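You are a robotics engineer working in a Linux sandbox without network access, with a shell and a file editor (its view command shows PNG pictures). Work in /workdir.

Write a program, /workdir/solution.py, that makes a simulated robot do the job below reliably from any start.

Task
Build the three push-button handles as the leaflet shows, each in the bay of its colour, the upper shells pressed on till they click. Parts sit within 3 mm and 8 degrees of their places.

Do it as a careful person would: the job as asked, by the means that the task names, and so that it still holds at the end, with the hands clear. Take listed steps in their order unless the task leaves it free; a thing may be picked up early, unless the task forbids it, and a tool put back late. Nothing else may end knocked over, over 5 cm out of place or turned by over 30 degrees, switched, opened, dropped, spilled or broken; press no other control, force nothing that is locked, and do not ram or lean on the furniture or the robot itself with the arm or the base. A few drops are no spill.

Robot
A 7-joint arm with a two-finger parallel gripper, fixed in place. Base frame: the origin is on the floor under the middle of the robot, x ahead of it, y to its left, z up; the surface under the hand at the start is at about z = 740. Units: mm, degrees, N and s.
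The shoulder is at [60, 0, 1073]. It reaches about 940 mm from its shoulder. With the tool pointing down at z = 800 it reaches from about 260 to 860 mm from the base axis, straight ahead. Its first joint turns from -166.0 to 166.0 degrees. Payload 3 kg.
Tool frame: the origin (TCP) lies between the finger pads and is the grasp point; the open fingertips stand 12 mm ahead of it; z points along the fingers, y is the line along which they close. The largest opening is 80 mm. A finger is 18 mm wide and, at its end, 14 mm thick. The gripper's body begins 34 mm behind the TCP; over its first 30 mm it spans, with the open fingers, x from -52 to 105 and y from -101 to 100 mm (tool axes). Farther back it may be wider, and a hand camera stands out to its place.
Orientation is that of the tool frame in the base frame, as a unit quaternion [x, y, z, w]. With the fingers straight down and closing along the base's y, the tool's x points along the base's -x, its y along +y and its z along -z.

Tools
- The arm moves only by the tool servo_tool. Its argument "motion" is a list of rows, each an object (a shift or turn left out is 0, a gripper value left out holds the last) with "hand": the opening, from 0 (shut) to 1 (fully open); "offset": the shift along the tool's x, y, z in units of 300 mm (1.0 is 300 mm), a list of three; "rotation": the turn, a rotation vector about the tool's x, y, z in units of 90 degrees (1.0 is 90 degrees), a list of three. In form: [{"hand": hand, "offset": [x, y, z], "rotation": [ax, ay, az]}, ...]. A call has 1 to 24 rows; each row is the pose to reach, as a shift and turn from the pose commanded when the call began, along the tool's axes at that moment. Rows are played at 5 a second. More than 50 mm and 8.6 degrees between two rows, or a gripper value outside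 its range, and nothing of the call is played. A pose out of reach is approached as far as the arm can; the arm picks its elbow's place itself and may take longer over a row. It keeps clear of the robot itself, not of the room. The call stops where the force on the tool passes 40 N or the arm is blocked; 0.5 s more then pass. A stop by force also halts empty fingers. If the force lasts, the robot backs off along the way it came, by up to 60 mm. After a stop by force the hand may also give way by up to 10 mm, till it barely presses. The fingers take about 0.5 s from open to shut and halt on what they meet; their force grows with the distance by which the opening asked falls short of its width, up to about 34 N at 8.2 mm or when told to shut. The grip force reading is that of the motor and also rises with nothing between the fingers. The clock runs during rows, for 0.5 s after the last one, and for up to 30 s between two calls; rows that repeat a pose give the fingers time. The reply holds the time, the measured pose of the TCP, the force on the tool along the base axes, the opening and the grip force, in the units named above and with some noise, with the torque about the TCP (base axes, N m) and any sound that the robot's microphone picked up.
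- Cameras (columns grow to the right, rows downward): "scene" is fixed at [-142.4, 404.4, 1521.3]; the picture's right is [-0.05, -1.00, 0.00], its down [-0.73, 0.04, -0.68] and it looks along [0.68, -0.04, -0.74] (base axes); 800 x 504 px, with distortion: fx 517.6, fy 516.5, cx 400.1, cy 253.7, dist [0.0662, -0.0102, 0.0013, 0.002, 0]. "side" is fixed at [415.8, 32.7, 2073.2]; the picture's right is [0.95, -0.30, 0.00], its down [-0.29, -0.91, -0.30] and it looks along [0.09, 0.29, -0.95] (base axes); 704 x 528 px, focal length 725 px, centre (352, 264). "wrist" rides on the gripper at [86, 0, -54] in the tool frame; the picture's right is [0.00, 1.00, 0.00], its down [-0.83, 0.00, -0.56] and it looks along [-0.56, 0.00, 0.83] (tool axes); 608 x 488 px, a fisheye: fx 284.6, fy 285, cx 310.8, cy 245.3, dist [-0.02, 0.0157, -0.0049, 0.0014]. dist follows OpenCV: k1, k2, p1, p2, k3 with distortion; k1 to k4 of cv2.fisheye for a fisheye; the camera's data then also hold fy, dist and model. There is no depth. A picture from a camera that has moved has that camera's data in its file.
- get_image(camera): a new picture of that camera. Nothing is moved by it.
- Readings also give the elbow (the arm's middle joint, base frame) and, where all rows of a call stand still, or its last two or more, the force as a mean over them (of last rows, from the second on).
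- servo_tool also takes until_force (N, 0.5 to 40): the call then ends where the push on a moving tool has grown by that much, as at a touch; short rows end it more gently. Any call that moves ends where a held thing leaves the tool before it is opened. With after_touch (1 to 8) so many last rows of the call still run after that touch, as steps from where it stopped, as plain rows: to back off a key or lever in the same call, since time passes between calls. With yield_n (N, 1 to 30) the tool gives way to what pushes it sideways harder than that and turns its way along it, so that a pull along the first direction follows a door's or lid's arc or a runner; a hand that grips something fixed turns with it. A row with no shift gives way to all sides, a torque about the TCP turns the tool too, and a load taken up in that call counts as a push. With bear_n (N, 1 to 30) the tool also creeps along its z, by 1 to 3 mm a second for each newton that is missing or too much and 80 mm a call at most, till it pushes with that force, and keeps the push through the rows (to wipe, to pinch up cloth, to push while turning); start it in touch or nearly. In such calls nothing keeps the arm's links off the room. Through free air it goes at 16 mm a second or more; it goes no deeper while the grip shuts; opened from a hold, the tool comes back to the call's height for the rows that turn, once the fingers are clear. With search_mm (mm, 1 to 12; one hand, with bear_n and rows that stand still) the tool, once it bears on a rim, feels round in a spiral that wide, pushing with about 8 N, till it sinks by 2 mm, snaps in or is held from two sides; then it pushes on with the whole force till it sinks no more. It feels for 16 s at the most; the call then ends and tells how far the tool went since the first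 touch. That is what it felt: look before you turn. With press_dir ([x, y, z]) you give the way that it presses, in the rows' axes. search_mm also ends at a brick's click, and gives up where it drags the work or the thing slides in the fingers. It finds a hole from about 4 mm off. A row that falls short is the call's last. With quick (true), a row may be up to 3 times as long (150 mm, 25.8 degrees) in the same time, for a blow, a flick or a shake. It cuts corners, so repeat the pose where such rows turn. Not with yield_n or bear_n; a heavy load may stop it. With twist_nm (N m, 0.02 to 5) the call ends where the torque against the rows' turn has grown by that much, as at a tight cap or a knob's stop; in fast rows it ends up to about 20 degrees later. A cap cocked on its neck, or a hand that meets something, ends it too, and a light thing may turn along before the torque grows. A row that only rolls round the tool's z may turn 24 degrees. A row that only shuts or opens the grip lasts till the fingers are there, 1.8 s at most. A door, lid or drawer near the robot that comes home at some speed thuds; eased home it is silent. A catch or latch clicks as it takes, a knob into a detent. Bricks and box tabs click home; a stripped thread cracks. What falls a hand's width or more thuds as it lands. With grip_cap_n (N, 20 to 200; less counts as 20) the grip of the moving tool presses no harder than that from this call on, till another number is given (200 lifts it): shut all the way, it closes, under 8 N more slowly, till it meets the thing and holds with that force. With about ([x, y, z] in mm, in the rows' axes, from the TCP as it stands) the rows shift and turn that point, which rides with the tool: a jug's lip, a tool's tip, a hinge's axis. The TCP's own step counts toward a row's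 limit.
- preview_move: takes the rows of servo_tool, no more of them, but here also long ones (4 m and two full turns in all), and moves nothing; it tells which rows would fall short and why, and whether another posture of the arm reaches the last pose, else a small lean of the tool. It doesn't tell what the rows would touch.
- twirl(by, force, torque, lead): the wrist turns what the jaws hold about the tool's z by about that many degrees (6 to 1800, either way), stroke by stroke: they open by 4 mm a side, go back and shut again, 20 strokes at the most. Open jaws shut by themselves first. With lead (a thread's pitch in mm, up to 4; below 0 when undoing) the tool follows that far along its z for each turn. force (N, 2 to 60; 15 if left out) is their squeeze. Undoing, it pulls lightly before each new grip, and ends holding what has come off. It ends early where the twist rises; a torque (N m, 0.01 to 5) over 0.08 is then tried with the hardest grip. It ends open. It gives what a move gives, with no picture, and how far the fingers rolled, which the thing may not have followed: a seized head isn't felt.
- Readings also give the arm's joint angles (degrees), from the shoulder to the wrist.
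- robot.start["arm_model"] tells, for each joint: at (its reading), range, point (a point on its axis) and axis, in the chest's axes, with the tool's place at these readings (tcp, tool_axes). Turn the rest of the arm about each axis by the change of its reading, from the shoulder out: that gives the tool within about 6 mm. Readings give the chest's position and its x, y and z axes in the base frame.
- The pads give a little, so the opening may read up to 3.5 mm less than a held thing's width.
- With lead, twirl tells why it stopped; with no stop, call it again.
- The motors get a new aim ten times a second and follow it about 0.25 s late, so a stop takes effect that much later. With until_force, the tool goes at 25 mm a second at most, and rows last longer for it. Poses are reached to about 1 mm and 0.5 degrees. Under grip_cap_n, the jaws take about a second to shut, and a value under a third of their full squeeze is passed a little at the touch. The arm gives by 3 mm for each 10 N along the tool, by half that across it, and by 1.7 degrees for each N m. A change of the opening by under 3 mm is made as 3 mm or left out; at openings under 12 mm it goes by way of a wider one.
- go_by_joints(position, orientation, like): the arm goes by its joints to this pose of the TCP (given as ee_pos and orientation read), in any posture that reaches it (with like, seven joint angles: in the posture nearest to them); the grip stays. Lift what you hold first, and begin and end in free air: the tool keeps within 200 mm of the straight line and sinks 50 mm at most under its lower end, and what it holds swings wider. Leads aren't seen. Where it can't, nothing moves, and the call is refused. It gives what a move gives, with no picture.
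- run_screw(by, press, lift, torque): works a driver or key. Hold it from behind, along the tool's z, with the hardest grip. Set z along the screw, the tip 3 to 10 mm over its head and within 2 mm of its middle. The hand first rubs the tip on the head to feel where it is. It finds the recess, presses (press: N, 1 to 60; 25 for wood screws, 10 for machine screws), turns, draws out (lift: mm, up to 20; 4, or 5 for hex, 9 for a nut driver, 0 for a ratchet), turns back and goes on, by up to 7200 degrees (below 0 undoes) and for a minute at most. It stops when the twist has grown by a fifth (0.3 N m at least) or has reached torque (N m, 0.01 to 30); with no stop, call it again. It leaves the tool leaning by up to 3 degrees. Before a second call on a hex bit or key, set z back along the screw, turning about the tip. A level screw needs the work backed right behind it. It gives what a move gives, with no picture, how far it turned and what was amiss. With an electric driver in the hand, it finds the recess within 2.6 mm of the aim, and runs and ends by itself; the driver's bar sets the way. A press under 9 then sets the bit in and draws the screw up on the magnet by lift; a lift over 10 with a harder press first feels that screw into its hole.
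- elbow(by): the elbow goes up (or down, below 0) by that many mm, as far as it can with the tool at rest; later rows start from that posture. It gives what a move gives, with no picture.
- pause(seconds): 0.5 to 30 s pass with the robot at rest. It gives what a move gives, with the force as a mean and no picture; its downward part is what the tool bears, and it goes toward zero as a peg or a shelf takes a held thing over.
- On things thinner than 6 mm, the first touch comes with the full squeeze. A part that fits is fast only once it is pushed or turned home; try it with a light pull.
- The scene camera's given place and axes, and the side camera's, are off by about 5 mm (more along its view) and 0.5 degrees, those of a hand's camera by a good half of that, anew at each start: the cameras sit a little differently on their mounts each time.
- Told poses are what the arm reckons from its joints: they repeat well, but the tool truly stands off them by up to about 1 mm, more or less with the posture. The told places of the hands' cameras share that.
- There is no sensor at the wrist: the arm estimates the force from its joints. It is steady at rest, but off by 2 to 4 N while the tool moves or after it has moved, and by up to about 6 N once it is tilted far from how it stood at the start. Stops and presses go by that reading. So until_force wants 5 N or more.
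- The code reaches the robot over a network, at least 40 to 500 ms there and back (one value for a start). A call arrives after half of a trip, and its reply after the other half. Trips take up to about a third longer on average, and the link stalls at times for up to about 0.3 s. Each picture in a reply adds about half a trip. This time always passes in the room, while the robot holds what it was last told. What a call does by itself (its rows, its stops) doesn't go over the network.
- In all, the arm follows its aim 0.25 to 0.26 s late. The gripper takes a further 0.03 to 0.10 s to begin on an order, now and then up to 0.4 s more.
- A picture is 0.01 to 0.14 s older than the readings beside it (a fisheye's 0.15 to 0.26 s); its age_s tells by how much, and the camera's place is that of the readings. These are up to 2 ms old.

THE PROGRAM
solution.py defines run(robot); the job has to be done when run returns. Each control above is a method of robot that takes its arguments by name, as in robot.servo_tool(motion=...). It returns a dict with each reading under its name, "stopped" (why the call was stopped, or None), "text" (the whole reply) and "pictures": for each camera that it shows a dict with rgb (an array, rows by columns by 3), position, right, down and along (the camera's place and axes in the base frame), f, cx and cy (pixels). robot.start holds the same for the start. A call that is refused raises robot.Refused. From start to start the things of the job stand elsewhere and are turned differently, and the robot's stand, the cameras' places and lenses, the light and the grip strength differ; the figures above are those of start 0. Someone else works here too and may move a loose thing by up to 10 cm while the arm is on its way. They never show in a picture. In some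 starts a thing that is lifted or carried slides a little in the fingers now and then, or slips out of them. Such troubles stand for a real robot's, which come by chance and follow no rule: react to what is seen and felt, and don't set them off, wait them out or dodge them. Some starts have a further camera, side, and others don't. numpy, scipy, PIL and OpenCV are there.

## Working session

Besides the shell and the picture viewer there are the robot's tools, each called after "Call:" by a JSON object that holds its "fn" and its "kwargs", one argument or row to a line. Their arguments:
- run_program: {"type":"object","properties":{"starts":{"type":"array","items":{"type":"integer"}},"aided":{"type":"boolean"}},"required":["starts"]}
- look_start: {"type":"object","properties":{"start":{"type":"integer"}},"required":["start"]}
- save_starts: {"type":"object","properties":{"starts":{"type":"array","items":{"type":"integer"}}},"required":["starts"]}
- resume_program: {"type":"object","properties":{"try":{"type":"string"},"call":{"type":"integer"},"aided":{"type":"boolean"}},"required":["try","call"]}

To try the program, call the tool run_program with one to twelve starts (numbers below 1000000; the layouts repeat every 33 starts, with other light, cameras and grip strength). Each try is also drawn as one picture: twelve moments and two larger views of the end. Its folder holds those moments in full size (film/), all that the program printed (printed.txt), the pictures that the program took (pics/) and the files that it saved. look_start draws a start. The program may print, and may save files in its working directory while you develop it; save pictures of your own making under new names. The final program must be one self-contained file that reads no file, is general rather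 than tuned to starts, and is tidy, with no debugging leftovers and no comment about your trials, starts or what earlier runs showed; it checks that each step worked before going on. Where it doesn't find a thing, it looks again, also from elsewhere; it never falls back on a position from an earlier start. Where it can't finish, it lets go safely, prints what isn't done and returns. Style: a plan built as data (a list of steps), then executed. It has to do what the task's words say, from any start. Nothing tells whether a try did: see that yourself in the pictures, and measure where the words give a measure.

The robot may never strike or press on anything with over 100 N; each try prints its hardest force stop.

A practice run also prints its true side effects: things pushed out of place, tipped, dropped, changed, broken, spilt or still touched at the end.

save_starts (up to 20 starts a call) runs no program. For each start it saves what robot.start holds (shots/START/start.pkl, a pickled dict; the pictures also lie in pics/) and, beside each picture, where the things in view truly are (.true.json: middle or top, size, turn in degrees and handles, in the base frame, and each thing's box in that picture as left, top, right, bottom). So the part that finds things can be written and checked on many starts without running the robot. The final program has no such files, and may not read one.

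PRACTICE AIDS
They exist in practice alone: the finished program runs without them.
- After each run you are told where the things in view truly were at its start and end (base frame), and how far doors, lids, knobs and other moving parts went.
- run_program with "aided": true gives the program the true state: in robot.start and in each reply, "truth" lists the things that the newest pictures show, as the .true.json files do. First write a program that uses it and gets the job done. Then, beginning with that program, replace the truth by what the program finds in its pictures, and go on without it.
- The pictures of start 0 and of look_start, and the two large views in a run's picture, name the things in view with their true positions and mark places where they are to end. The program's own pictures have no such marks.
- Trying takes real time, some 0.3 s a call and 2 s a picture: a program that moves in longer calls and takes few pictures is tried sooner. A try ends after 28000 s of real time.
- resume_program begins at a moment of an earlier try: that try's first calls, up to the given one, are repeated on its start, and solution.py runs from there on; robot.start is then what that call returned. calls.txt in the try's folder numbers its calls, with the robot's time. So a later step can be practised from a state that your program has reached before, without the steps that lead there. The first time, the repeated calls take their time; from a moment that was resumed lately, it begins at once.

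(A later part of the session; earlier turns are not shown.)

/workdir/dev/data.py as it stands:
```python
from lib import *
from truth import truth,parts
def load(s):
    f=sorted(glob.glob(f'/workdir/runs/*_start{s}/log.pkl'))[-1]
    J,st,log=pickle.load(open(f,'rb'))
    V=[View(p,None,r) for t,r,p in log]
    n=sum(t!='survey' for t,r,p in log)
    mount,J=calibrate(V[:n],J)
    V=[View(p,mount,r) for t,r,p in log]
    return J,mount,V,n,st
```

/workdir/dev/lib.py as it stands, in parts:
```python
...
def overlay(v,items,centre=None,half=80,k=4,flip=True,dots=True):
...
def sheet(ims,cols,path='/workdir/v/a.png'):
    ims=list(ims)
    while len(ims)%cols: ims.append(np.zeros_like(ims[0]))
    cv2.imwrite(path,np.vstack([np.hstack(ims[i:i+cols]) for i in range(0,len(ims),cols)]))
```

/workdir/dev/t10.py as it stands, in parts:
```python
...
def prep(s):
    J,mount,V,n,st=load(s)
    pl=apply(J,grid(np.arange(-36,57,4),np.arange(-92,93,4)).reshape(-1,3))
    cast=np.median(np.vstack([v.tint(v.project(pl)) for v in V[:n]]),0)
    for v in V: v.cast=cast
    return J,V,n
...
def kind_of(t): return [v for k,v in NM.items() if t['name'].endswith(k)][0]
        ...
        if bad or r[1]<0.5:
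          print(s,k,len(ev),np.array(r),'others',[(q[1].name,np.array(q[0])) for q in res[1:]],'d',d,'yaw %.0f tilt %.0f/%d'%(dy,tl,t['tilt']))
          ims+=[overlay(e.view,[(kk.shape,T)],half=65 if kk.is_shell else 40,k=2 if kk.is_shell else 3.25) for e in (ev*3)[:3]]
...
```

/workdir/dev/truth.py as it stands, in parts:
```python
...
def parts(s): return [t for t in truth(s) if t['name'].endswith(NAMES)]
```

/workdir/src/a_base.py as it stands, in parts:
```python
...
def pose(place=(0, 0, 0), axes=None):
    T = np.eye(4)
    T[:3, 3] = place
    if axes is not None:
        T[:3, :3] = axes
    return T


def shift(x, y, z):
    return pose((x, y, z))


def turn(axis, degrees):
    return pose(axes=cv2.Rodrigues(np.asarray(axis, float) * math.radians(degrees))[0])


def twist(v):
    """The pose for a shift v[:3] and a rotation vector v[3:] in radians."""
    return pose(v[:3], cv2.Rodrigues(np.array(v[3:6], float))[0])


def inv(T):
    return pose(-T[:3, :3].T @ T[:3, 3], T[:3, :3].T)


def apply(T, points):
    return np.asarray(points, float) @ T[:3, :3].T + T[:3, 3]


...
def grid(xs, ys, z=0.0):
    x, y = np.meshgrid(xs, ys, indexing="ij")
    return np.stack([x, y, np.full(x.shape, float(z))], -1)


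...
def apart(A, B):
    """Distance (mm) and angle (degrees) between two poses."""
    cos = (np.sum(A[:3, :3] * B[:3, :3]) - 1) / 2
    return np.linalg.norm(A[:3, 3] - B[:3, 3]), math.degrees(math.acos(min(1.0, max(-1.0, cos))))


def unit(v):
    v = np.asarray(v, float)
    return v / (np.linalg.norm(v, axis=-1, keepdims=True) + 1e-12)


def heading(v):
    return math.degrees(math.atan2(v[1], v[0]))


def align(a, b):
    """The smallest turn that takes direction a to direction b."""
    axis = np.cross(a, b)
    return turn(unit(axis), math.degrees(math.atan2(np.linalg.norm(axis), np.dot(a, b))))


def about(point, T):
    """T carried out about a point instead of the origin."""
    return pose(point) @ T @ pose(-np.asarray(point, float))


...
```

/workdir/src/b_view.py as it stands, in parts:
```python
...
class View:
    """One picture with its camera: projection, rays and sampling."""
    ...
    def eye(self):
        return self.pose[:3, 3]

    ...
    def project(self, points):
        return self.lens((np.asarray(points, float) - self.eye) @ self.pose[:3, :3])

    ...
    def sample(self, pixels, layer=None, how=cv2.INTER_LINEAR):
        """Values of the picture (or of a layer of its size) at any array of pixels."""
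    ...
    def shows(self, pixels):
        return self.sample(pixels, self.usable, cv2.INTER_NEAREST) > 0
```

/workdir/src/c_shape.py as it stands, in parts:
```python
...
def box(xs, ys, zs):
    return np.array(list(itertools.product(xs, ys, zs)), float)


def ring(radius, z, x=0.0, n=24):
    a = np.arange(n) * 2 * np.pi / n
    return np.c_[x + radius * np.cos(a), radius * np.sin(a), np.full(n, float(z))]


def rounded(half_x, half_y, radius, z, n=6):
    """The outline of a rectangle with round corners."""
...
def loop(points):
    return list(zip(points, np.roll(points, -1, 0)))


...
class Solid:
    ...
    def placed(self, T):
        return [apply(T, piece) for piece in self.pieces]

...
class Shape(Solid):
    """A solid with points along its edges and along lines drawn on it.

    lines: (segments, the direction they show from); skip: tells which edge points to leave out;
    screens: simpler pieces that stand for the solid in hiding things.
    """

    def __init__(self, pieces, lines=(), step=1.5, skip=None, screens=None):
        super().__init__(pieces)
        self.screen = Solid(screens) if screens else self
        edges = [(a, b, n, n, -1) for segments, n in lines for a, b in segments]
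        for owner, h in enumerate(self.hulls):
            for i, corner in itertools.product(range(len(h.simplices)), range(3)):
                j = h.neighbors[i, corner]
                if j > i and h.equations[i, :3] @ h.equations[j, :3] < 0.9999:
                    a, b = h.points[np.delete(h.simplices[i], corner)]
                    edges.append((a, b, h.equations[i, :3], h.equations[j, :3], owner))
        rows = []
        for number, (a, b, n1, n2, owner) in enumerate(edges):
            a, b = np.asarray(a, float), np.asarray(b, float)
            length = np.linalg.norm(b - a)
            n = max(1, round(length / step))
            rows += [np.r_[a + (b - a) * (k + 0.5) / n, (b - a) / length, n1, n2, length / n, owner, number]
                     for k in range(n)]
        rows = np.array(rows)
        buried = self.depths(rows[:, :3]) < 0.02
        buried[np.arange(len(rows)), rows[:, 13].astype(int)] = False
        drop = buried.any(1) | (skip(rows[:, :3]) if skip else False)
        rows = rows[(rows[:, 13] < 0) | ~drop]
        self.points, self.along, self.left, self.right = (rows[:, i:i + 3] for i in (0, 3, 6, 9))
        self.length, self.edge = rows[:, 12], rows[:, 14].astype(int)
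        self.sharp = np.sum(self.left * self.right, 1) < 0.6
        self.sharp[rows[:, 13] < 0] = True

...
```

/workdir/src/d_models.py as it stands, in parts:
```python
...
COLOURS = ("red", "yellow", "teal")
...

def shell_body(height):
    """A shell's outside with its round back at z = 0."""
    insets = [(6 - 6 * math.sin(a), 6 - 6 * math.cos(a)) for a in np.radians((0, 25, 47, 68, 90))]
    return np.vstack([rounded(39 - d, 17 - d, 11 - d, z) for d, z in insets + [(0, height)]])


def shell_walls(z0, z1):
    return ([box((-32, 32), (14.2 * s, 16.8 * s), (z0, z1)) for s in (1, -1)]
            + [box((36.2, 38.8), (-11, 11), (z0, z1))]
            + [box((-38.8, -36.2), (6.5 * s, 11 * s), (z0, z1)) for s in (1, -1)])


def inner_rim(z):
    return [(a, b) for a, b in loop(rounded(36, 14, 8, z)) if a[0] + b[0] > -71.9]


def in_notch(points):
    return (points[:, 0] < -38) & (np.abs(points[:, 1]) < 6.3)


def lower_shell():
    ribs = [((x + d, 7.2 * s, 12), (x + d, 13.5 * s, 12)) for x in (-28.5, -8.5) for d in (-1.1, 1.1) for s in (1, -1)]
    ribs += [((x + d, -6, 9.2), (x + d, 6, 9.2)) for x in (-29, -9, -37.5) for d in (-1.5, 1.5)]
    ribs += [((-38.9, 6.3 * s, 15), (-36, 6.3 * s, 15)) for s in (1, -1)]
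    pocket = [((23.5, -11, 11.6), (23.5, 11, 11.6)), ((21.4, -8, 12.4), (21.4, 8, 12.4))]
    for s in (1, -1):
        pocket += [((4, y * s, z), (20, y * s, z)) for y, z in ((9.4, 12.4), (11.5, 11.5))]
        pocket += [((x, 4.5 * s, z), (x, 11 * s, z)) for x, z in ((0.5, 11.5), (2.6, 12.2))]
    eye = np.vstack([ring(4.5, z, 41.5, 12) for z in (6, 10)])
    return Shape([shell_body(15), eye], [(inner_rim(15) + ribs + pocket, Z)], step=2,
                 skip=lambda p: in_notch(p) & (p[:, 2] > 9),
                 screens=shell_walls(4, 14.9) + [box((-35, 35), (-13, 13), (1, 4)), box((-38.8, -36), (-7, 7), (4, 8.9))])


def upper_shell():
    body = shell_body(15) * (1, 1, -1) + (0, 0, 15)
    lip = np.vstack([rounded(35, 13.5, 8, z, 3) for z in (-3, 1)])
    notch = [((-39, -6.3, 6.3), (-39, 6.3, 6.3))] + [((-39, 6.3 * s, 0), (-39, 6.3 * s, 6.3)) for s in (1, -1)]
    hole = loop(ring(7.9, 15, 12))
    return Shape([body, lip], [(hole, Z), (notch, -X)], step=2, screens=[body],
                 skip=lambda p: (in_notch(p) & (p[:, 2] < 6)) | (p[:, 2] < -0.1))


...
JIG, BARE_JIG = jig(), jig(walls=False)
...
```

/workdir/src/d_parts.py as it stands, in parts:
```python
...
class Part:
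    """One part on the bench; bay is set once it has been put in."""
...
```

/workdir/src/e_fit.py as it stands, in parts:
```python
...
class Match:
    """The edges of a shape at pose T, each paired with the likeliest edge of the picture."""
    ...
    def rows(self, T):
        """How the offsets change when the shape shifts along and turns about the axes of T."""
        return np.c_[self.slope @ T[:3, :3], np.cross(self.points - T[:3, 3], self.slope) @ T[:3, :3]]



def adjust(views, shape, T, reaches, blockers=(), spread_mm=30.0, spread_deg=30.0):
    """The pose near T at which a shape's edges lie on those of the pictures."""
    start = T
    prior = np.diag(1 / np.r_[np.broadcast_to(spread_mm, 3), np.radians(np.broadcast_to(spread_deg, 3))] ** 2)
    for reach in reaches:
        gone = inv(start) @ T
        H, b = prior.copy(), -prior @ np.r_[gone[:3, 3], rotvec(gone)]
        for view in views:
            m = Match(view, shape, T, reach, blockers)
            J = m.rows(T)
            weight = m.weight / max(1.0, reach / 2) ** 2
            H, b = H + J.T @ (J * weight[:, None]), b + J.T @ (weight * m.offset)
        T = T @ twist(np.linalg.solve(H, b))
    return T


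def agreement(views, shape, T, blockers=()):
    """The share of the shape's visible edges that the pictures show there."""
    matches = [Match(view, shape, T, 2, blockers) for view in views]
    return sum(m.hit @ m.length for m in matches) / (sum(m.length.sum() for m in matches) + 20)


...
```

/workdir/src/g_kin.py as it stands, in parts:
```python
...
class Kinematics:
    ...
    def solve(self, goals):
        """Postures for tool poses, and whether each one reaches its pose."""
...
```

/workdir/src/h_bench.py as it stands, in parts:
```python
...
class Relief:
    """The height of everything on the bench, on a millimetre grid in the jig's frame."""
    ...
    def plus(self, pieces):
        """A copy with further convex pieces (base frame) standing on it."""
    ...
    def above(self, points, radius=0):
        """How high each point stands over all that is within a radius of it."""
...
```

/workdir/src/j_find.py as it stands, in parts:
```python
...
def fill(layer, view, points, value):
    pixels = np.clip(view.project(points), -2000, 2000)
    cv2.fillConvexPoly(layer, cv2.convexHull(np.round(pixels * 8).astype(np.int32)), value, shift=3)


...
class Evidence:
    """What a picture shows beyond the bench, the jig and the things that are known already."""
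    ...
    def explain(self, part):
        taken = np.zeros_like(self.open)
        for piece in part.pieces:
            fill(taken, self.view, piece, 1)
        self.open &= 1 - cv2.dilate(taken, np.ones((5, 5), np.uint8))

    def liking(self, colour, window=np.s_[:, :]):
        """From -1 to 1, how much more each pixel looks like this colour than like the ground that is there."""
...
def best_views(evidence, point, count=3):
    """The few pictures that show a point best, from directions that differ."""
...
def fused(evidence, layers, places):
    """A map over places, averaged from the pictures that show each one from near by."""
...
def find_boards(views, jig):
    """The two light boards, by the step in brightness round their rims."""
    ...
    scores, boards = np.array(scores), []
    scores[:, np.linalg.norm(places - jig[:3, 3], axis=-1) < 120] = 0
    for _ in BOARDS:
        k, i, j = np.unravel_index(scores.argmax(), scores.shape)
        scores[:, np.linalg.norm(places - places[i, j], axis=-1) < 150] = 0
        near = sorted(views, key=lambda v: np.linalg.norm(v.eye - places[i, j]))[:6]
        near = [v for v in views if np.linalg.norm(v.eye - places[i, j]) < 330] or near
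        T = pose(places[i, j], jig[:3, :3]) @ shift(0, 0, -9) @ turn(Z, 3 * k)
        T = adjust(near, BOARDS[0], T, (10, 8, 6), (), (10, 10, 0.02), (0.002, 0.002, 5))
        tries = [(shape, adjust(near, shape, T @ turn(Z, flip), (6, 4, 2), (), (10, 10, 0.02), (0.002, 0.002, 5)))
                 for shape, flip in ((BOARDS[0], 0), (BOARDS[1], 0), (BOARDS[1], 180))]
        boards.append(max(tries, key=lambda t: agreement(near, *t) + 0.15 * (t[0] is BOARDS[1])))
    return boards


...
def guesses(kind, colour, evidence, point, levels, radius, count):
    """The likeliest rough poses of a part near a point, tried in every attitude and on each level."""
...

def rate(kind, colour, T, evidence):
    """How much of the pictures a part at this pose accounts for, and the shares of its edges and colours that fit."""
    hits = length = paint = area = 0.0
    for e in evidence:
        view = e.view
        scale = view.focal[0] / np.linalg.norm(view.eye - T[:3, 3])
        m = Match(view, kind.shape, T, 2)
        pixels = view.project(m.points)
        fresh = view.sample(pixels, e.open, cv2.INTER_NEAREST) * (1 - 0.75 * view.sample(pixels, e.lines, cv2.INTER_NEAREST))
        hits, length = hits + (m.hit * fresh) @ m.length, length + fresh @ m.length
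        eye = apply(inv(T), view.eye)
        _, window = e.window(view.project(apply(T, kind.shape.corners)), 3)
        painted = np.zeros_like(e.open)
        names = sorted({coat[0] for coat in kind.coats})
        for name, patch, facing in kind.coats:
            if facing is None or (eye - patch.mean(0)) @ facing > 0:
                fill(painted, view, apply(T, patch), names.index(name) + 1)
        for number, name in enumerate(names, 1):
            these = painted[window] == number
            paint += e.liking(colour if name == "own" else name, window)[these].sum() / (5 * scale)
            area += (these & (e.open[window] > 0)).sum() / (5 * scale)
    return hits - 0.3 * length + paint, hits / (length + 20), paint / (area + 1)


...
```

View /workdir/v/a.png

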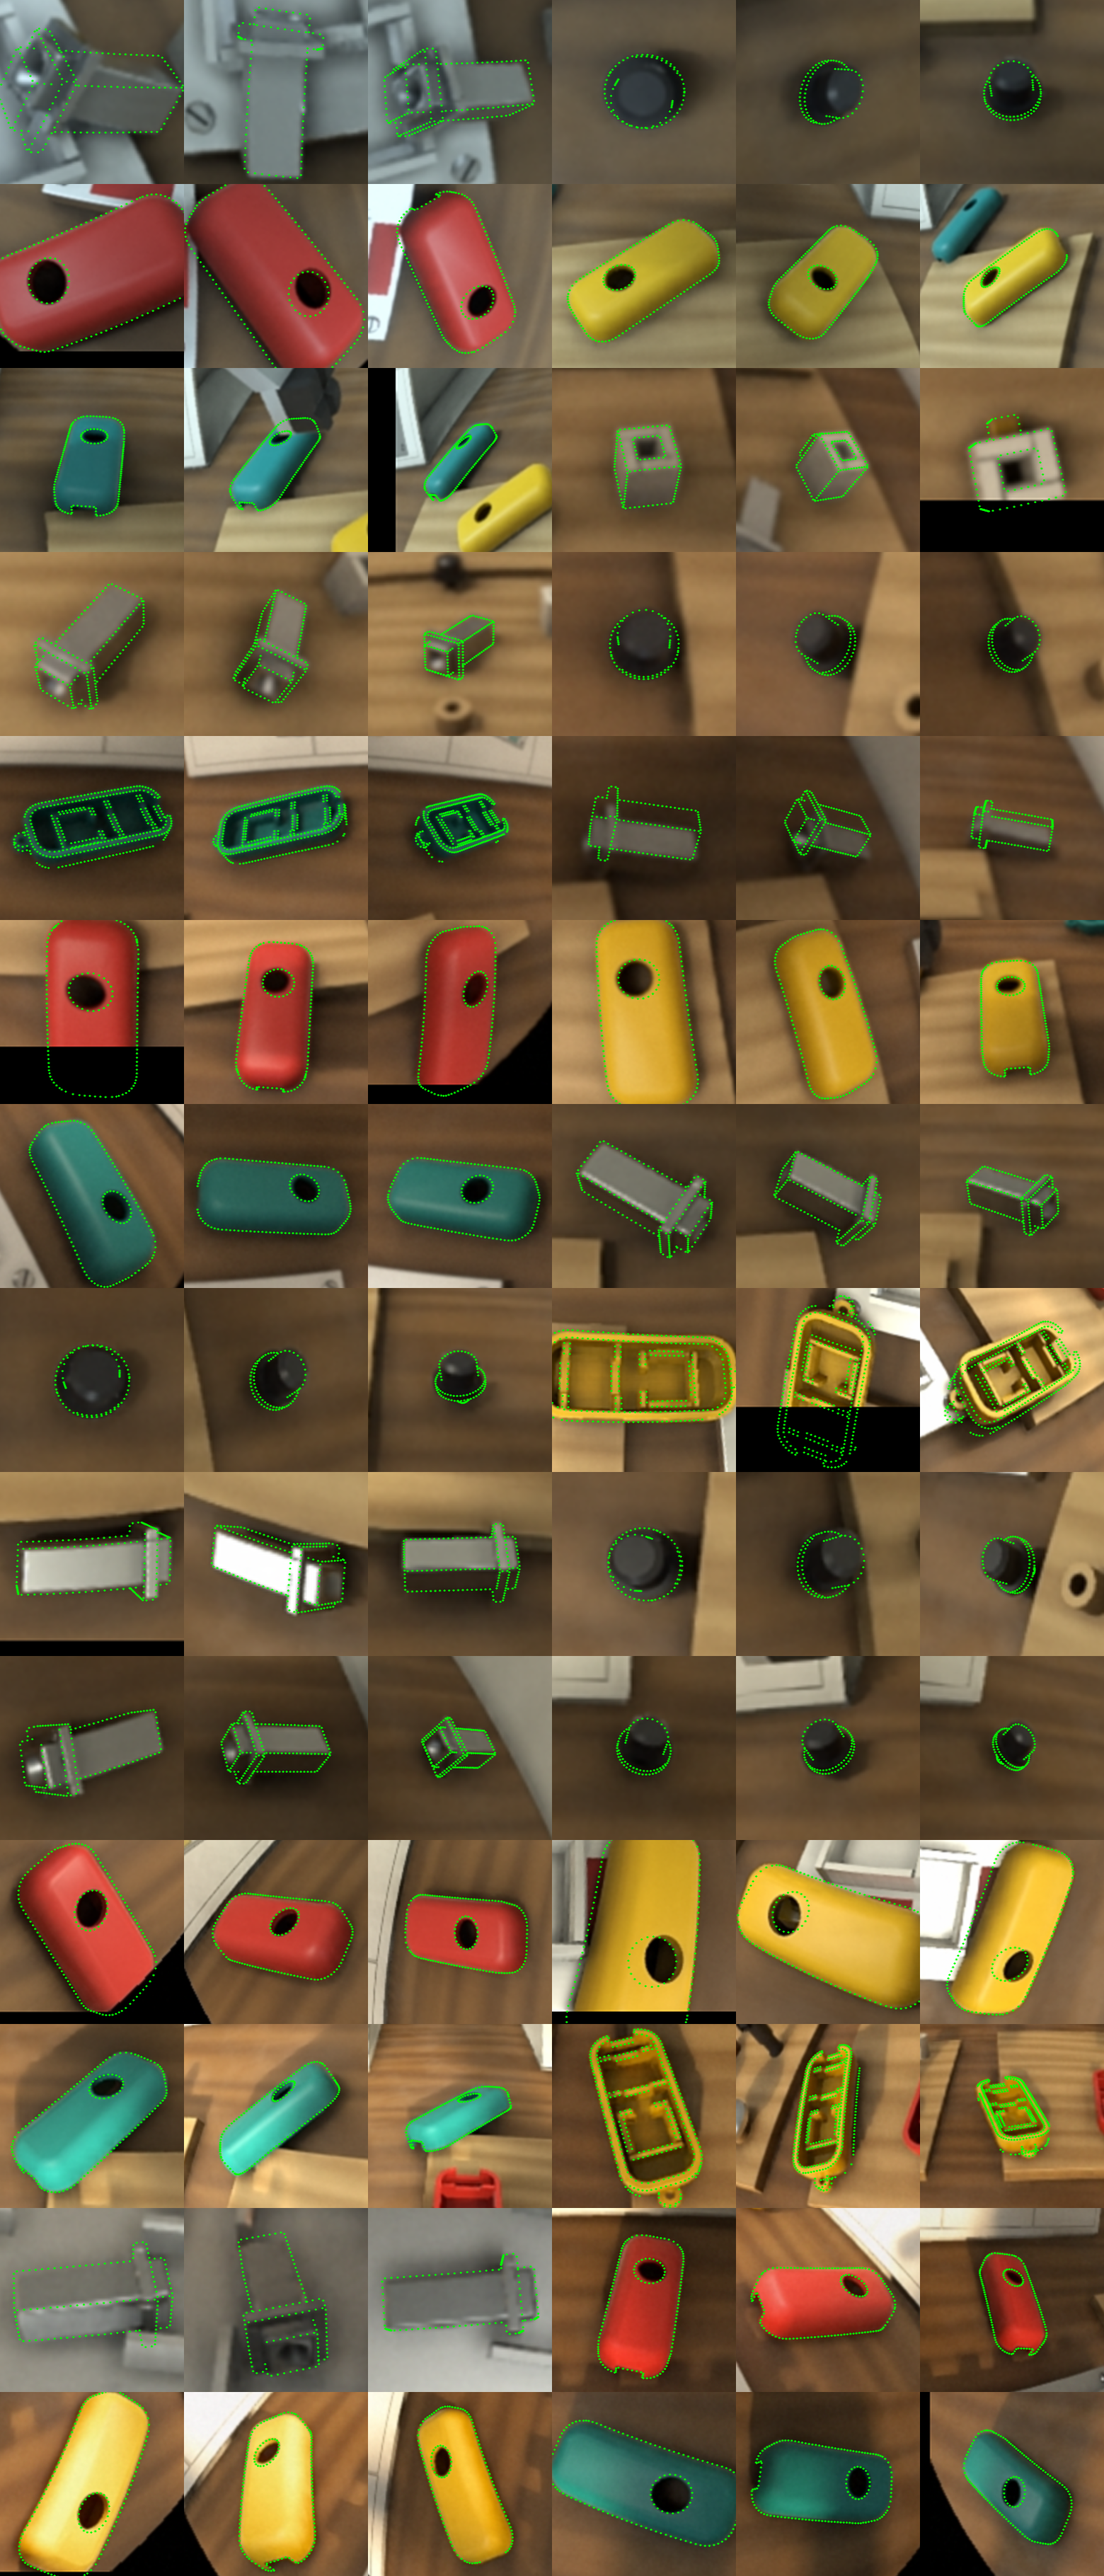

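```bash
cd /workdir && python3 - <<'E'
s=open('src/e_fit.py').read()
a=s.index('def adjust('); b=s.index('def agreement(')
s=s[:a]+'''def adjust(views, shape, T, reaches, mm=30.0, degrees=30.0, blockers=(), slack=0.5):
    """The pose near T at which a shape's edges lie on those of the pictures, and the pose that each picture sees.

    mm, degrees: how far it may be from T, along and about the base axes; slack: how far a camera's place may be off.
    """
    count, middle = len(views), shape.middle
    prior = np.diag(np.r_[np.broadcast_to(mm, 3), np.radians(np.broadcast_to(degrees, 3)), [slack] * 3 * count] ** -2.0)
    centre, start, x = apply(T, middle), T, np.zeros(6 + 3 * count)
    seen = [T] * count
    for reach in reaches:
        H, b = prior.copy(), -prior @ x
        for k, view in enumerate(views):
            m = Match(view, shape, seen[k], reach, blockers)
            J = np.zeros((len(m.offset), len(x)))
            J[:, :6], J[:, 6 + 3 * k:9 + 3 * k] = m.rows(pose(apply(T, middle))), m.slope
            weight = m.weight / max(1.0, reach / 2) ** 2
            H, b = H + J.T @ (J * weight[:, None]), b + J.T @ (weight * m.offset)
        x = x + np.linalg.solve(H, b)
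        T = about(centre, twist(x[:6])) @ start
        seen = [pose(offset) @ T for offset in x[6:].reshape(-1, 3)]
    return T, seen


'''+s[b:]
open('src/e_fit.py','w').write(s)
s=open('src/j_find.py').read()
s=s.replace("(10, 8, 6), (), (10, 10, 0.02), (0.002, 0.002, 5))","(10, 8, 6), (10, 10, 0.02), (0.002, 0.002, 5))[0]").replace("(6, 4, 2), (), (10, 10, 0.02), (0.002, 0.002, 5)))","(6, 4, 2), (10, 10, 0.02), (0.002, 0.002, 5))[0])")
open('src/j_find.py','w').write(s)
E
cat > dev/t11.py <<'E'
from t10 import *
from scipy.optimize import minimize
D=[]
for s in (3,7,26):
    J,V,n=prep(s)
    for t in parts(s)[:15]:
        if kind_of(t)=='upper' and t['tilt']==0:
            c=np.array(t['centre']); vs=[v for v in V if np.linalg.norm(v.eye-c)<270 and v.shows(v.project(c[None]))[0]]
            D.append((vs,shift(c[0],c[1],t['foot_top_z'][0]+3.3)@turn(Z,t['yaw']+90)))
def make(p):
    L,W,R,F,Fz,hr,hz,hx=p
    ins=[(F-F*math.sin(a),Fz-Fz*math.cos(a)) for a in np.radians((0,22,45,68,90))]
    body=np.vstack([rounded(L-d,W-d,max(R-d,0.5),15-z) for d,z in ins+[(0,15)]])
    return Shape([body],[(loop(ring(hr,hz,hx)),Z)],step=2,skip=lambda p:(in_notch(p)&(p[:,2]<6)))
def cost(p,it=(2.5,2),show=False):
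    sh=make(p); tot=0; n=0
    for k,(vs,T) in enumerate(D):
        T2,seen=adjust(vs,sh,T,it,(5,5,0.3),(0.01,0.01,5),slack=1.0)
        if show: D[k]=(vs,T2)
        for v,Tv in zip(vs,seen):
            m=Match(v,sh,Tv,2); tot+=m.hit@m.length; n+=m.length.sum()
    return -tot/n
p=np.array([39,17,11,6,6,7.9,15,12.]); print(len(D),cost(p,(6,4,3,2,2),True))
for rnd in range(2):
  for i,st in enumerate((0.3,0.2,1,1,1,0.3,0.5,0.3)):
    c=[cost(p+np.eye(8)[i]*st*k) for k in (-1,0,1)]
    den=c[0]+c[2]-2*c[1]; k=np.clip((c[0]-c[2])/(2*den),-2,2) if den>1e-4 else (-1.5 if c[0]<c[2] else 1.5)
    p[i]+=k*st
  print(p,cost(p,(4,3,2),True))
sh=make(p); ims=[]
for vs,T in D[:4]:
    T2,seen=adjust(vs,sh,T,(3,2,2,2),5,10,slack=1.); print(T2[:3,3],T2[2,:2]*57)
    ims+=[overlay(v,[(sh,Tv)],half=75,k=2.6) for v,Tv in list(zip(vs,seen))[:2]]
sheet(ims,4)
E
cd dev; time python3 t11.py
```

```text
6 -0.703861594990815
[39.07 16.6  11.04  8.    7.04  7.45 14.25 12.45] -0.8410872490108634
[38.47 16.65 10.68  8.57  7.68  7.9  15.   12.9 ] -0.7627598158590934
[470.89 552.94 752.69] [-0.01  0.61]
[699.18 420.64 743.75] [-0.48 -0.36]
[623.12 599.14 745.41] [-0.03 -0.61]
[543.87 679.26 745.28] [ 0.1  -0.48]
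real	0m16.191s
user	0m15.421s
sys	0m1.006s
```

View /workdir/v/a.png

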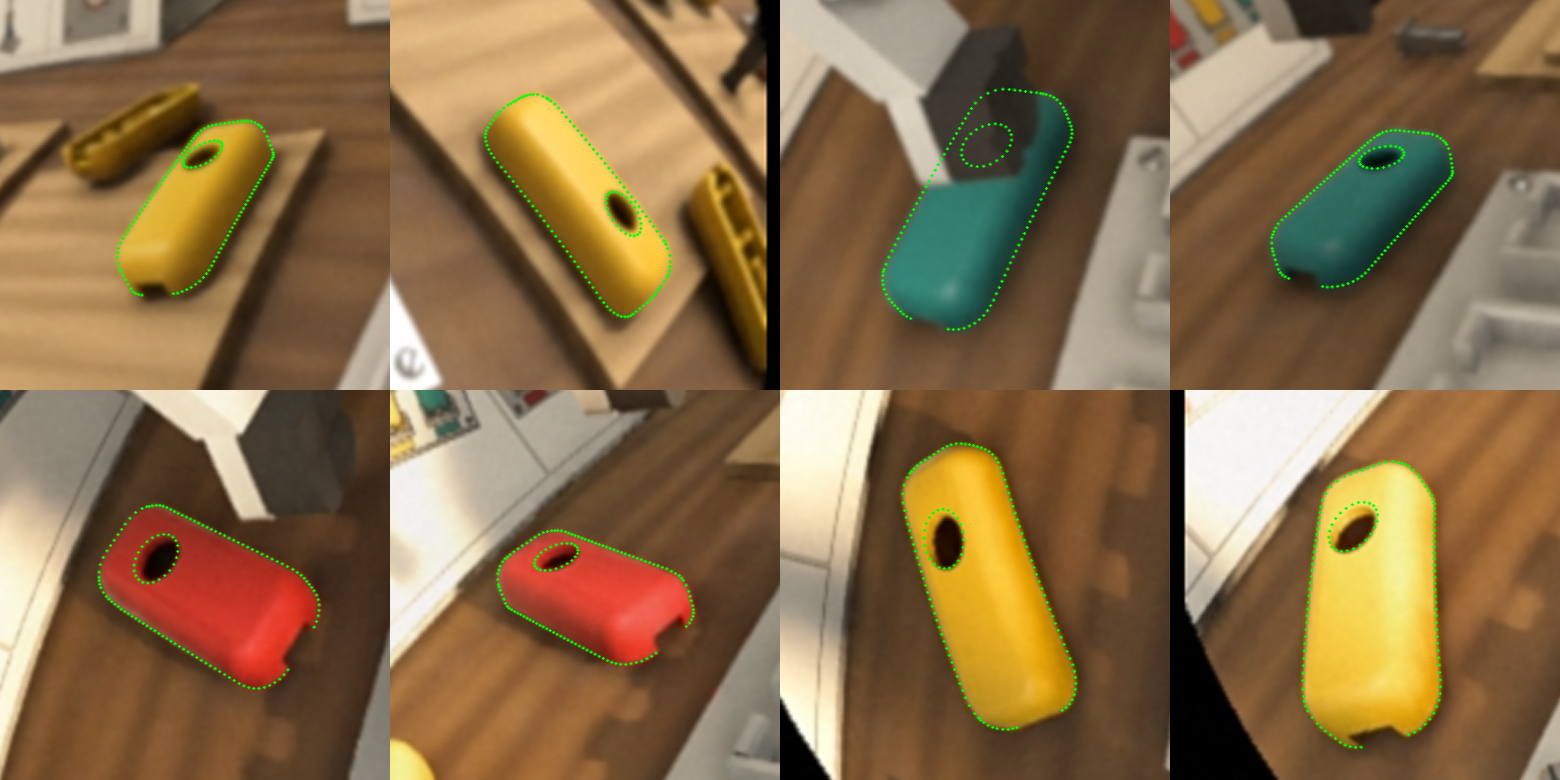

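```bash
cd /workdir && python3 - <<'E'
s=open('src/c_shape.py').read()
s=s.replace('''    lines: (segments, the direction they show from); skip: tells which edge points to leave out;
    screens: simpler pieces that stand for the solid in hiding things.''','''    lines: (segments, the direction they show from); brinks: (from, to, normal, normal) of edges that show
    only against what lies behind them; skip: tells which edge points to leave out;
    screens: simpler pieces that stand for the solid in hiding things.''')
s=s.replace("lines=(), step=1.5,","lines=(), brinks=(), step=1.5,")
s=s.replace('''for a, b in segments]
''','''for a, b in segments] + [(*edge, -2) for edge in brinks]
''')
s=s.replace('''        buried[np.arange(len(rows)), rows[:, 13].astype(int)] = False''','''        buried[np.arange(len(rows)), np.maximum(rows[:, 13], 0).astype(int)] = False''')
s=s.replace('''        self.sharp[rows[:, 13] < 0] = True''','''        self.sharp[rows[:, 13] < 0] = rows[rows[:, 13] < 0, 13] == -1''')
open('src/c_shape.py','w').write(s)
s=open('dev/t11.py').read()
s=s.replace("L,W,R,F,Fz,hr,hz,hx=p","L,W,R,F,Fz,hr,hz,hz2=p")
s=s.replace("return Shape([body],[(loop(ring(hr,hz,hx)),Z)],step=2,","br=[(a,b,n,unit(((12,0,0)-(a+b)/2)*(1,1,0))) for z,n in ((hz,Z),(hz2,-Z)) for a,b in loop(ring(hr,z,12))]\n    return Shape([body],[],br,screens=[box((-30,30),(-10,10),(2,8))],step=2,")
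s=s.replace("p=np.array([39,17,11,6,6,7.9,15,12.])","p=np.array([39,17,11,8,8,7.6,15,12.3])")
s=s.replace("def make(p):","""L=pickle.load(open('/workdir/runs/006_start16/log.pkl','rb')); mount=pickle.load(open('cal16.pkl','rb'))[0]
D.append(([View(p,mount,r) for t,r,p in L[28:33]],shift(683,134,752.3)@turn(Z,70)))
def make(p):""")
a=s.index("for rnd in"); b=s.index("sh=make(p); ims")
s=s[:a]+"""sc=np.array((0.3,0.2,1,1,1,0.3,0.5,0.5))
r=minimize(lambda x:cost(p+x*sc),np.zeros(8),method='Nelder-Mead',options=dict(maxfev=200,initial_simplex=np.vstack([np.zeros(8),-np.eye(8)])))
p=p+r.x*sc; print(p,r.fun)
"""+s[b:]
s=s.replace("D[:4]","D[-4:]").replace("half=75,k=2.6","half=100,k=1.95")
open('dev/t11.py','w').write(s)
E
cd dev; time python3 t11.py
```

```text
7 -0.7968480118425969
[38.94 16.86 11.08  7.57  9.56  7.23 15.32 12.32] -0.8419109595583805
[544.11 680.14 744.36] [-0.   -0.12]
[190.79 470.7  743.73] [-0.01 -0.33]
[533.96 628.54 752.37] [-0.19  1.42]
[682.92 133.33 751.95] [-0.    0.08]
real	0m31.754s
user	0m30.663s
sys	0m1.351s
```

```bash
cd /workdir && python3 - <<'E'
s=open('src/d_models.py').read()
s=s.replace("insets = [(6 - 6 * math.sin(a), 6 - 6 * math.cos(a)) for a in np.radians((0, 25, 47, 68, 90))]","insets = [(7.7 - 7.7 * math.sin(a), 9 - 9 * math.cos(a)) for a in np.radians((0, 25, 47, 68, 90))]")
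s=s.replace('''    hole = loop(ring(7.9, 15, 12))
    return Shape([body, lip], [(hole, Z), (notch, -X)], step=2, screens=[body],''','''    hole = [(a, b, n, unit(((12, 0, 0) - (a + b) / 2) * (1, 1, 0)))
            for z, n in ((15.1, Z), (12.2, -Z)) for a, b in loop(ring(7.25, z, 12))]
    return Shape([body, lip], [(notch, -X), (inner_rim(0), -Z)], hole, step=2, screens=[box((-34, 34), (-13, 13), (1, 8))],''')
s=s.replace('''+ [box((-35, 35), (-13, 13), (1, 4)), box((-38.8, -36), (-7, 7), (4, 8.9))])''','''+ [shell_body(9)[:48] * (0.99, 0.99, 1) + (0, 0, 0.1), box((-38.8, -36), (-7, 7), (6, 8.9))])''')
s=s.replace("screens=shell_walls(4, 14.9) + [shell_body(9)[:48] * (0.99, 0.99, 1) + (0, 0, 0.1), box((-38.8, -36), (-7, 7), (6, 8.9))])","screens=shell_walls(8, 14.9) + [shell_body(9) * (0.99, 0.98, 0.97) + (0, 0, 0.1)])")
s=s.replace("shell_body(height):","shell_body(height):").replace("for d, z in insets + [(0, height)]])","for d, z in insets + [(0, height)]])")
open('src/d_models.py','w').write(s)

s=open('src/j_find.py').read()
a=s.index('def rate(')
s=s[:a]+'''class Sighting:
    """A part's pose fitted to some pictures, with how well it accounts for them.

    level: keep the part's tilt as it is given.
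    """

    def __init__(self, kind, colour, T, evidence, level=False, reaches=(6, 4, 3, 2, 2)):
        self.kind, self.colour, self.level = kind, colour, level
        degrees = (0.01, 0.01, 10) if level else 10
        self.pose, seen = adjust([e.view for e in evidence], kind.shape, T, reaches, 3, degrees)
        totals = sum(self.weigh(e, T) for e, T in zip(evidence, seen))
        hits, length, paint, area, self.brass = totals
        self.edges, self.paint = hits / (length + 20), paint / (area + 1)
        self.rating = hits - 0.3 * length + paint
        self.rating += 0.08 * abs(self.rating) * level

    def weigh(self, e, T):
        view, kind = e.view, self.kind
        m = Match(view, kind.shape, T, 2)
        pixels = view.project(m.points)
        fresh = view.sample(pixels, e.open, cv2.INTER_NEAREST) * (1 - 0.75 * view.sample(pixels, e.lines, cv2.INTER_NEAREST))
        eye = apply(inv(T), view.eye)
        scale = view.focal[0] / np.linalg.norm(eye)
        _, window = e.window(view.project(apply(T, kind.shape.corners)), 3)
        painted = np.zeros_like(e.open)
        names = sorted({coat[0] for coat in kind.coats})
        for name, patch, facing in kind.coats:
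            if facing is None or (eye - patch.mean(0)) @ facing > 0:
                fill(painted, view, apply(T, patch), names.index(name) + 1)
        paint = {name: e.liking(self.colour if name == "own" else name, window)[painted[window] == number].sum()
                 for number, name in enumerate(names, 1)}
        area = np.count_nonzero(painted[window] * e.open[window])
        return np.array([(m.hit * fresh) @ m.length, fresh @ m.length, sum(paint.values()) / (5 * scale),
                         area / (5 * scale), paint.get("brass", 0) / scale ** 2])


def nearest_rest(kind, T):
    """The nearest way of lying on a flat top: its number, the angle to it, and the pose so levelled."""
    up = T[2, :3]
    if kind.is_round:
        spins = [turn(Z, heading(up) - 180)]
    else:
        spins = [turn(X, roll) for roll in range(0, 360 if kind.name == "socket" else 1, 90)]
    options = [(number, apply(spin, rest[2, :3])) for number, rest in enumerate(kind.rests) for spin in spins]
    number, resting_up = max(options, key=lambda option: option[1] @ up)
    levelled = about(apply(T, kind.shape.middle), align(T[:3, :3] @ resting_up, Z)) @ T
    return number, apart(T, levelled)[1], levelled


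def identify(kinds, colour, evidence, point, levels, radius, seeds=(), count=8):
    """The sighting that best accounts for what the pictures show near a point."""
    found = []
    for kind in kinds:
        starts = guesses(kind, colour, evidence, point, levels, radius, count) + list(seeds)
        tries = sorted((Sighting(kind, colour, T, evidence) for T in starts), key=lambda s: -s.rating)
        for sighting in tries[:3]:
            found.append(Sighting(kind, colour, sighting.pose, evidence, reaches=(5, 4, 3, 2, 2)))
            _, angle, levelled = nearest_rest(kind, found[-1].pose)
            if angle < (24 if kind.is_round else 5 if kind.is_shell else 10):
                found.append(Sighting(kind, colour, levelled, evidence, True, (4, 3, 2, 2)))
    return max(found, key=lambda s: s.rating)


def levels_near(relief, point):
    """The heights of the tops that a part near a point may rest on."""
    around = point + grid(*[np.arange(-12, 13, 4)] * 2).reshape(-1, 3)
    heights = np.sort(around[:, 2] - relief.above(around))
    levels = [heights[0]]
    for z in heights[:-3]:
        if z > levels[-1] + 5:
            levels.append(z)
    return levels[:3]


def peaks(evidence, relief, colour, tried):
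    """The place where the pictures most suggest a shell of this colour, or a small part if colour is None."""
    cell = 3.0
    places = apply(relief.frame, grid(np.arange(-388, 330, cell), np.arange(-412, 353, cell)))
    places[..., 2] += np.minimum(-relief.above(places), 1) + 10
    if colour:
        layers = [np.maximum(e.liking(colour), 0) for e in evidence]
    else:
        layers = [(e.busy * (1 - e.lines) + 0.5 * np.maximum(e.liking("dark"), 0)
                   + 0.5 * (1 - e.plate) * e.shares["grey"]).astype(np.float32) * e.open for e in evidence]
    layers = [cv2.blur(layer, (5, 5)) for layer in layers]
    score = cv2.GaussianBlur(fused(evidence, layers, places), (0, 0), (13 if colour else 6) / cell)
    score[cv2.dilate(score, np.ones((5, 5))) > score] = 0
    for point in tried:
        score[np.linalg.norm((places - point)[..., :2], axis=-1) < 8] = 0
    order = np.argsort(-score, axis=None)[:25]
    return [(score.flat[k], places.reshape(-1, 3)[k]) for k in order if score.flat[k] > 0.04]
'''
s=s.replace('"""The place where the pictures most suggest','"""The places where the pictures most suggest')
open('src/j_find.py','w').write(s)
E
cat > dev/t12.py <<'E'
from t10 import *
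def report(s,f,v):
    c=apply(f.pose,f.kind.shape.middle); t=min(parts(s),key=lambda t:np.linalg.norm(c-t['centre'])); d=c-t['centre']; T=f.pose
    dy=(heading(T[:3,0])-90-t['yaw']+180)%360-180; tl=np.degrees(np.arccos(np.clip(T[2,2],-1,1))); k=f.kind.name
    bad=kind_of(t)!=k or np.abs(d).max()>2.5 or (abs(dy)>6 and k!='button' and t['tilt']<60) or (abs(tl-t['tilt'])>6 and not(k=='socket' and t['tilt']==90))
    if bad or f.edges<0.5 or f.rating<200: print(s,'FALSE' if np.linalg.norm(d)>15 else 'BAD' if bad else 'ok','peak %.2f'%v,k,'r %.0f e %.2f p %.2f b %.0f'%(f.rating,f.edges,f.paint,f.brass),d,'yaw %.0f tilt %.0f/%d'%(dy,tl,t['tilt']))
for s in map(int,sys.argv[1:]):
    J,V,n=prep(s); t0=time.time(); B=find_boards(V,J); E=[Evidence(v,J,B,[]) for v in V]
    R=Relief(J).plus(JIG.placed(J)+[p for b,T in B for p in b.placed(T)])
    for col in COLOURS:
        for k in range(2):
            v,p=peaks(E,R,col,[])[0]; f=identify(SHELLS,col,best_views(E,p,4),p,levels_near(R,p)[:2],10,count=5); report(s,f,v)
            for e in E: e.explain(Part(f.kind,col,f.pose))
    P=peaks(E,R,None,[]); print(np.array([v for v,p in P]))
    for v,p in P[:13]:
        f=identify(INNARDS,None,best_views(E,p,4),p,levels_near(R,p),11); report(s,f,v)
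        if f.rating>100:
            for e in E: e.explain(Part(f.kind,None,f.pose))
    print(time.time()-t0)
E
cd dev; export OMP_NUM_THREADS=1 OPENBLAS_NUM_THREADS=1; (python3 t12.py 26 3 > /tmp/a.txt 2>&1 & python3 t12.py 5 7 > /tmp/b.txt 2>&1; wait; cat /tmp/a.txt /tmp/b.txt)
```

```text
26 BAD peak 0.80 lower r 1346 e 0.80 p 0.76 b 0 [3.   1.69 1.56] yaw 0 tilt 174/6
26 BAD peak 0.72 upper r 3465 e 0.80 p 0.73 b 0 [-1.98 -3.18  0.92] yaw -0 tilt 180/0
[1.24 1.21 1.19 1.11 1.11 0.97 0.96 0.94 0.83 0.82 0.66 0.57 0.44 0.43 0.4  0.4  0.38 0.37 0.35 0.34 0.34 0.31 0.31 0.3  0.3 ]
26 FALSE peak 0.97 socket r 392 e 0.25 p 0.94 b 0 [90.78  6.19 -2.52] yaw 34 tilt 6/24
26 FALSE peak 0.94 socket r 158 e 0.30 p 0.68 b 0 [138.38  43.53  -1.9 ] yaw -154 tilt 19/24
26 BAD peak 0.66 socket r 28 e 0.25 p 0.08 b 0 [ 5.1   2.09 -3.8 ] yaw -10 tilt 26/41
26 FALSE peak 0.57 socket r 40 e 0.22 p 0.29 b 0 [ 70.2  113.18   5.89] yaw 56 tilt 37/0
26 FALSE peak 0.44 socket r 6 e 0.27 p 0.15 b 0 [176.48  71.89  12.24] yaw 69 tilt 54/0
30.147123098373413
[1.17 1.08 1.03 1.   0.99 0.96 0.93 0.92 0.91 0.9  0.62 0.6  0.49 0.44 0.44 0.43 0.42 0.38 0.36 0.36 0.36 0.35 0.33 0.33 0.33]
3 BAD peak 0.96 socket r 126 e 0.33 p 0.24 b 0 [ 7.98  3.01 -1.05] yaw -6 tilt 17/6
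3 ok peak 0.93 socket r 394 e 0.43 p 0.37 b 0 [ 0.06  0.42 -1.53] yaw 1 tilt 6/6
3 ok peak 0.92 socket r 0 e 0.00 p 0.00 b 0 [ 0.17 -0.28 -1.15] yaw -1 tilt 8/6
3 FALSE peak 0.62 socket r 103 e 0.28 p 0.42 b 0 [75.7  88.6  12.95] yaw -171 tilt 92/6
3 FALSE peak 0.60 socket r 144 e 0.20 p 0.64 b 0 [ 20.91 171.3    7.11] yaw 175 tilt 90/0
3 FALSE peak 0.49 socket r 132 e 0.35 p 0.90 b 0 [37.96 61.18 12.1 ] yaw -15 tilt 51/6
33.0756413936615
5 BAD peak 0.66 lower r 2474 e 0.77 p 0.67 b 0 [0.36 2.71 1.39] yaw 1 tilt 163/19
[1.22 1.15 1.11 1.07 1.   1.   0.94 0.9  0.62 0.6  0.54 0.51 0.49 0.47 0.43 0.43 0.39 0.38 0.36 0.35 0.35 0.35 0.34 0.34 0.34]
5 FALSE peak 0.62 socket r 116 e 0.20 p 0.58 b 0 [172.46 -65.03   4.92] yaw -57 tilt 90/21
5 FALSE peak 0.60 socket r 106 e 0.32 p 0.41 b 0 [116.53  -6.84   6.56] yaw 111 tilt 107/0
5 FALSE peak 0.54 socket r 58 e 0.14 p 0.50 b 0 [142.69 -60.27   4.94] yaw -6 tilt 60/21
5 FALSE peak 0.51 socket r 126 e 0.26 p 0.82 b 0 [54.49  2.91  4.04] yaw -88 tilt 6/0
5 FALSE peak 0.49 socket r 47 e 0.32 p 0.27 b 0 [125.58 -45.18   8.44] yaw -82 tilt 56/0
22.415459394454956
7 BAD peak 0.73 lower r 2558 e 0.77 p 0.66 b 0 [-3.01  0.2   1.85] yaw -179 tilt 180/0
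[1.19 1.08 1.06 1.03 0.94 0.87 0.82 0.78 0.76 0.73 0.68 0.66 0.65 0.64 0.62 0.56 0.54 0.53 0.52 0.51 0.45 0.44 0.43 0.41 0.4 ]
7 ok peak 1.06 catch r 183 e 0.59 p -0.08 b 155 [ 0.   -0.35  1.69] yaw 0 tilt 0/0
7 BAD peak 0.87 socket r 369 e 0.51 p 0.28 b 0 [ 2.7  -1.74 -0.97] yaw 2 tilt 6/6
7 BAD peak 0.78 button r 0 e 0.21 p -0.36 b 0 [-5.13 -4.01 -2.78] yaw 3 tilt 45/6
7 FALSE peak 0.76 socket r 131 e 0.37 p 0.48 b 0 [ 42.91 103.81   9.6 ] yaw -94 tilt 52/0
7 FALSE peak 0.73 socket r 146 e 0.39 p 0.52 b 0 [21.83 64.83  1.6 ] yaw -36 tilt 46/0
7 FALSE peak 0.68 socket r 111 e 0.42 p 0.37 b 0 [82.69 10.8  -0.99] yaw 136 tilt 50/0
7 FALSE peak 0.66 socket r 229 e 0.45 p 0.71 b 0 [-0.92 62.38 10.25] yaw -88 tilt 61/0
7 FALSE peak 0.65 socket r 141 e 0.43 p 0.59 b 0 [-31.25 123.51  -1.79] yaw 145 tilt 10/0
29.77547812461853
```

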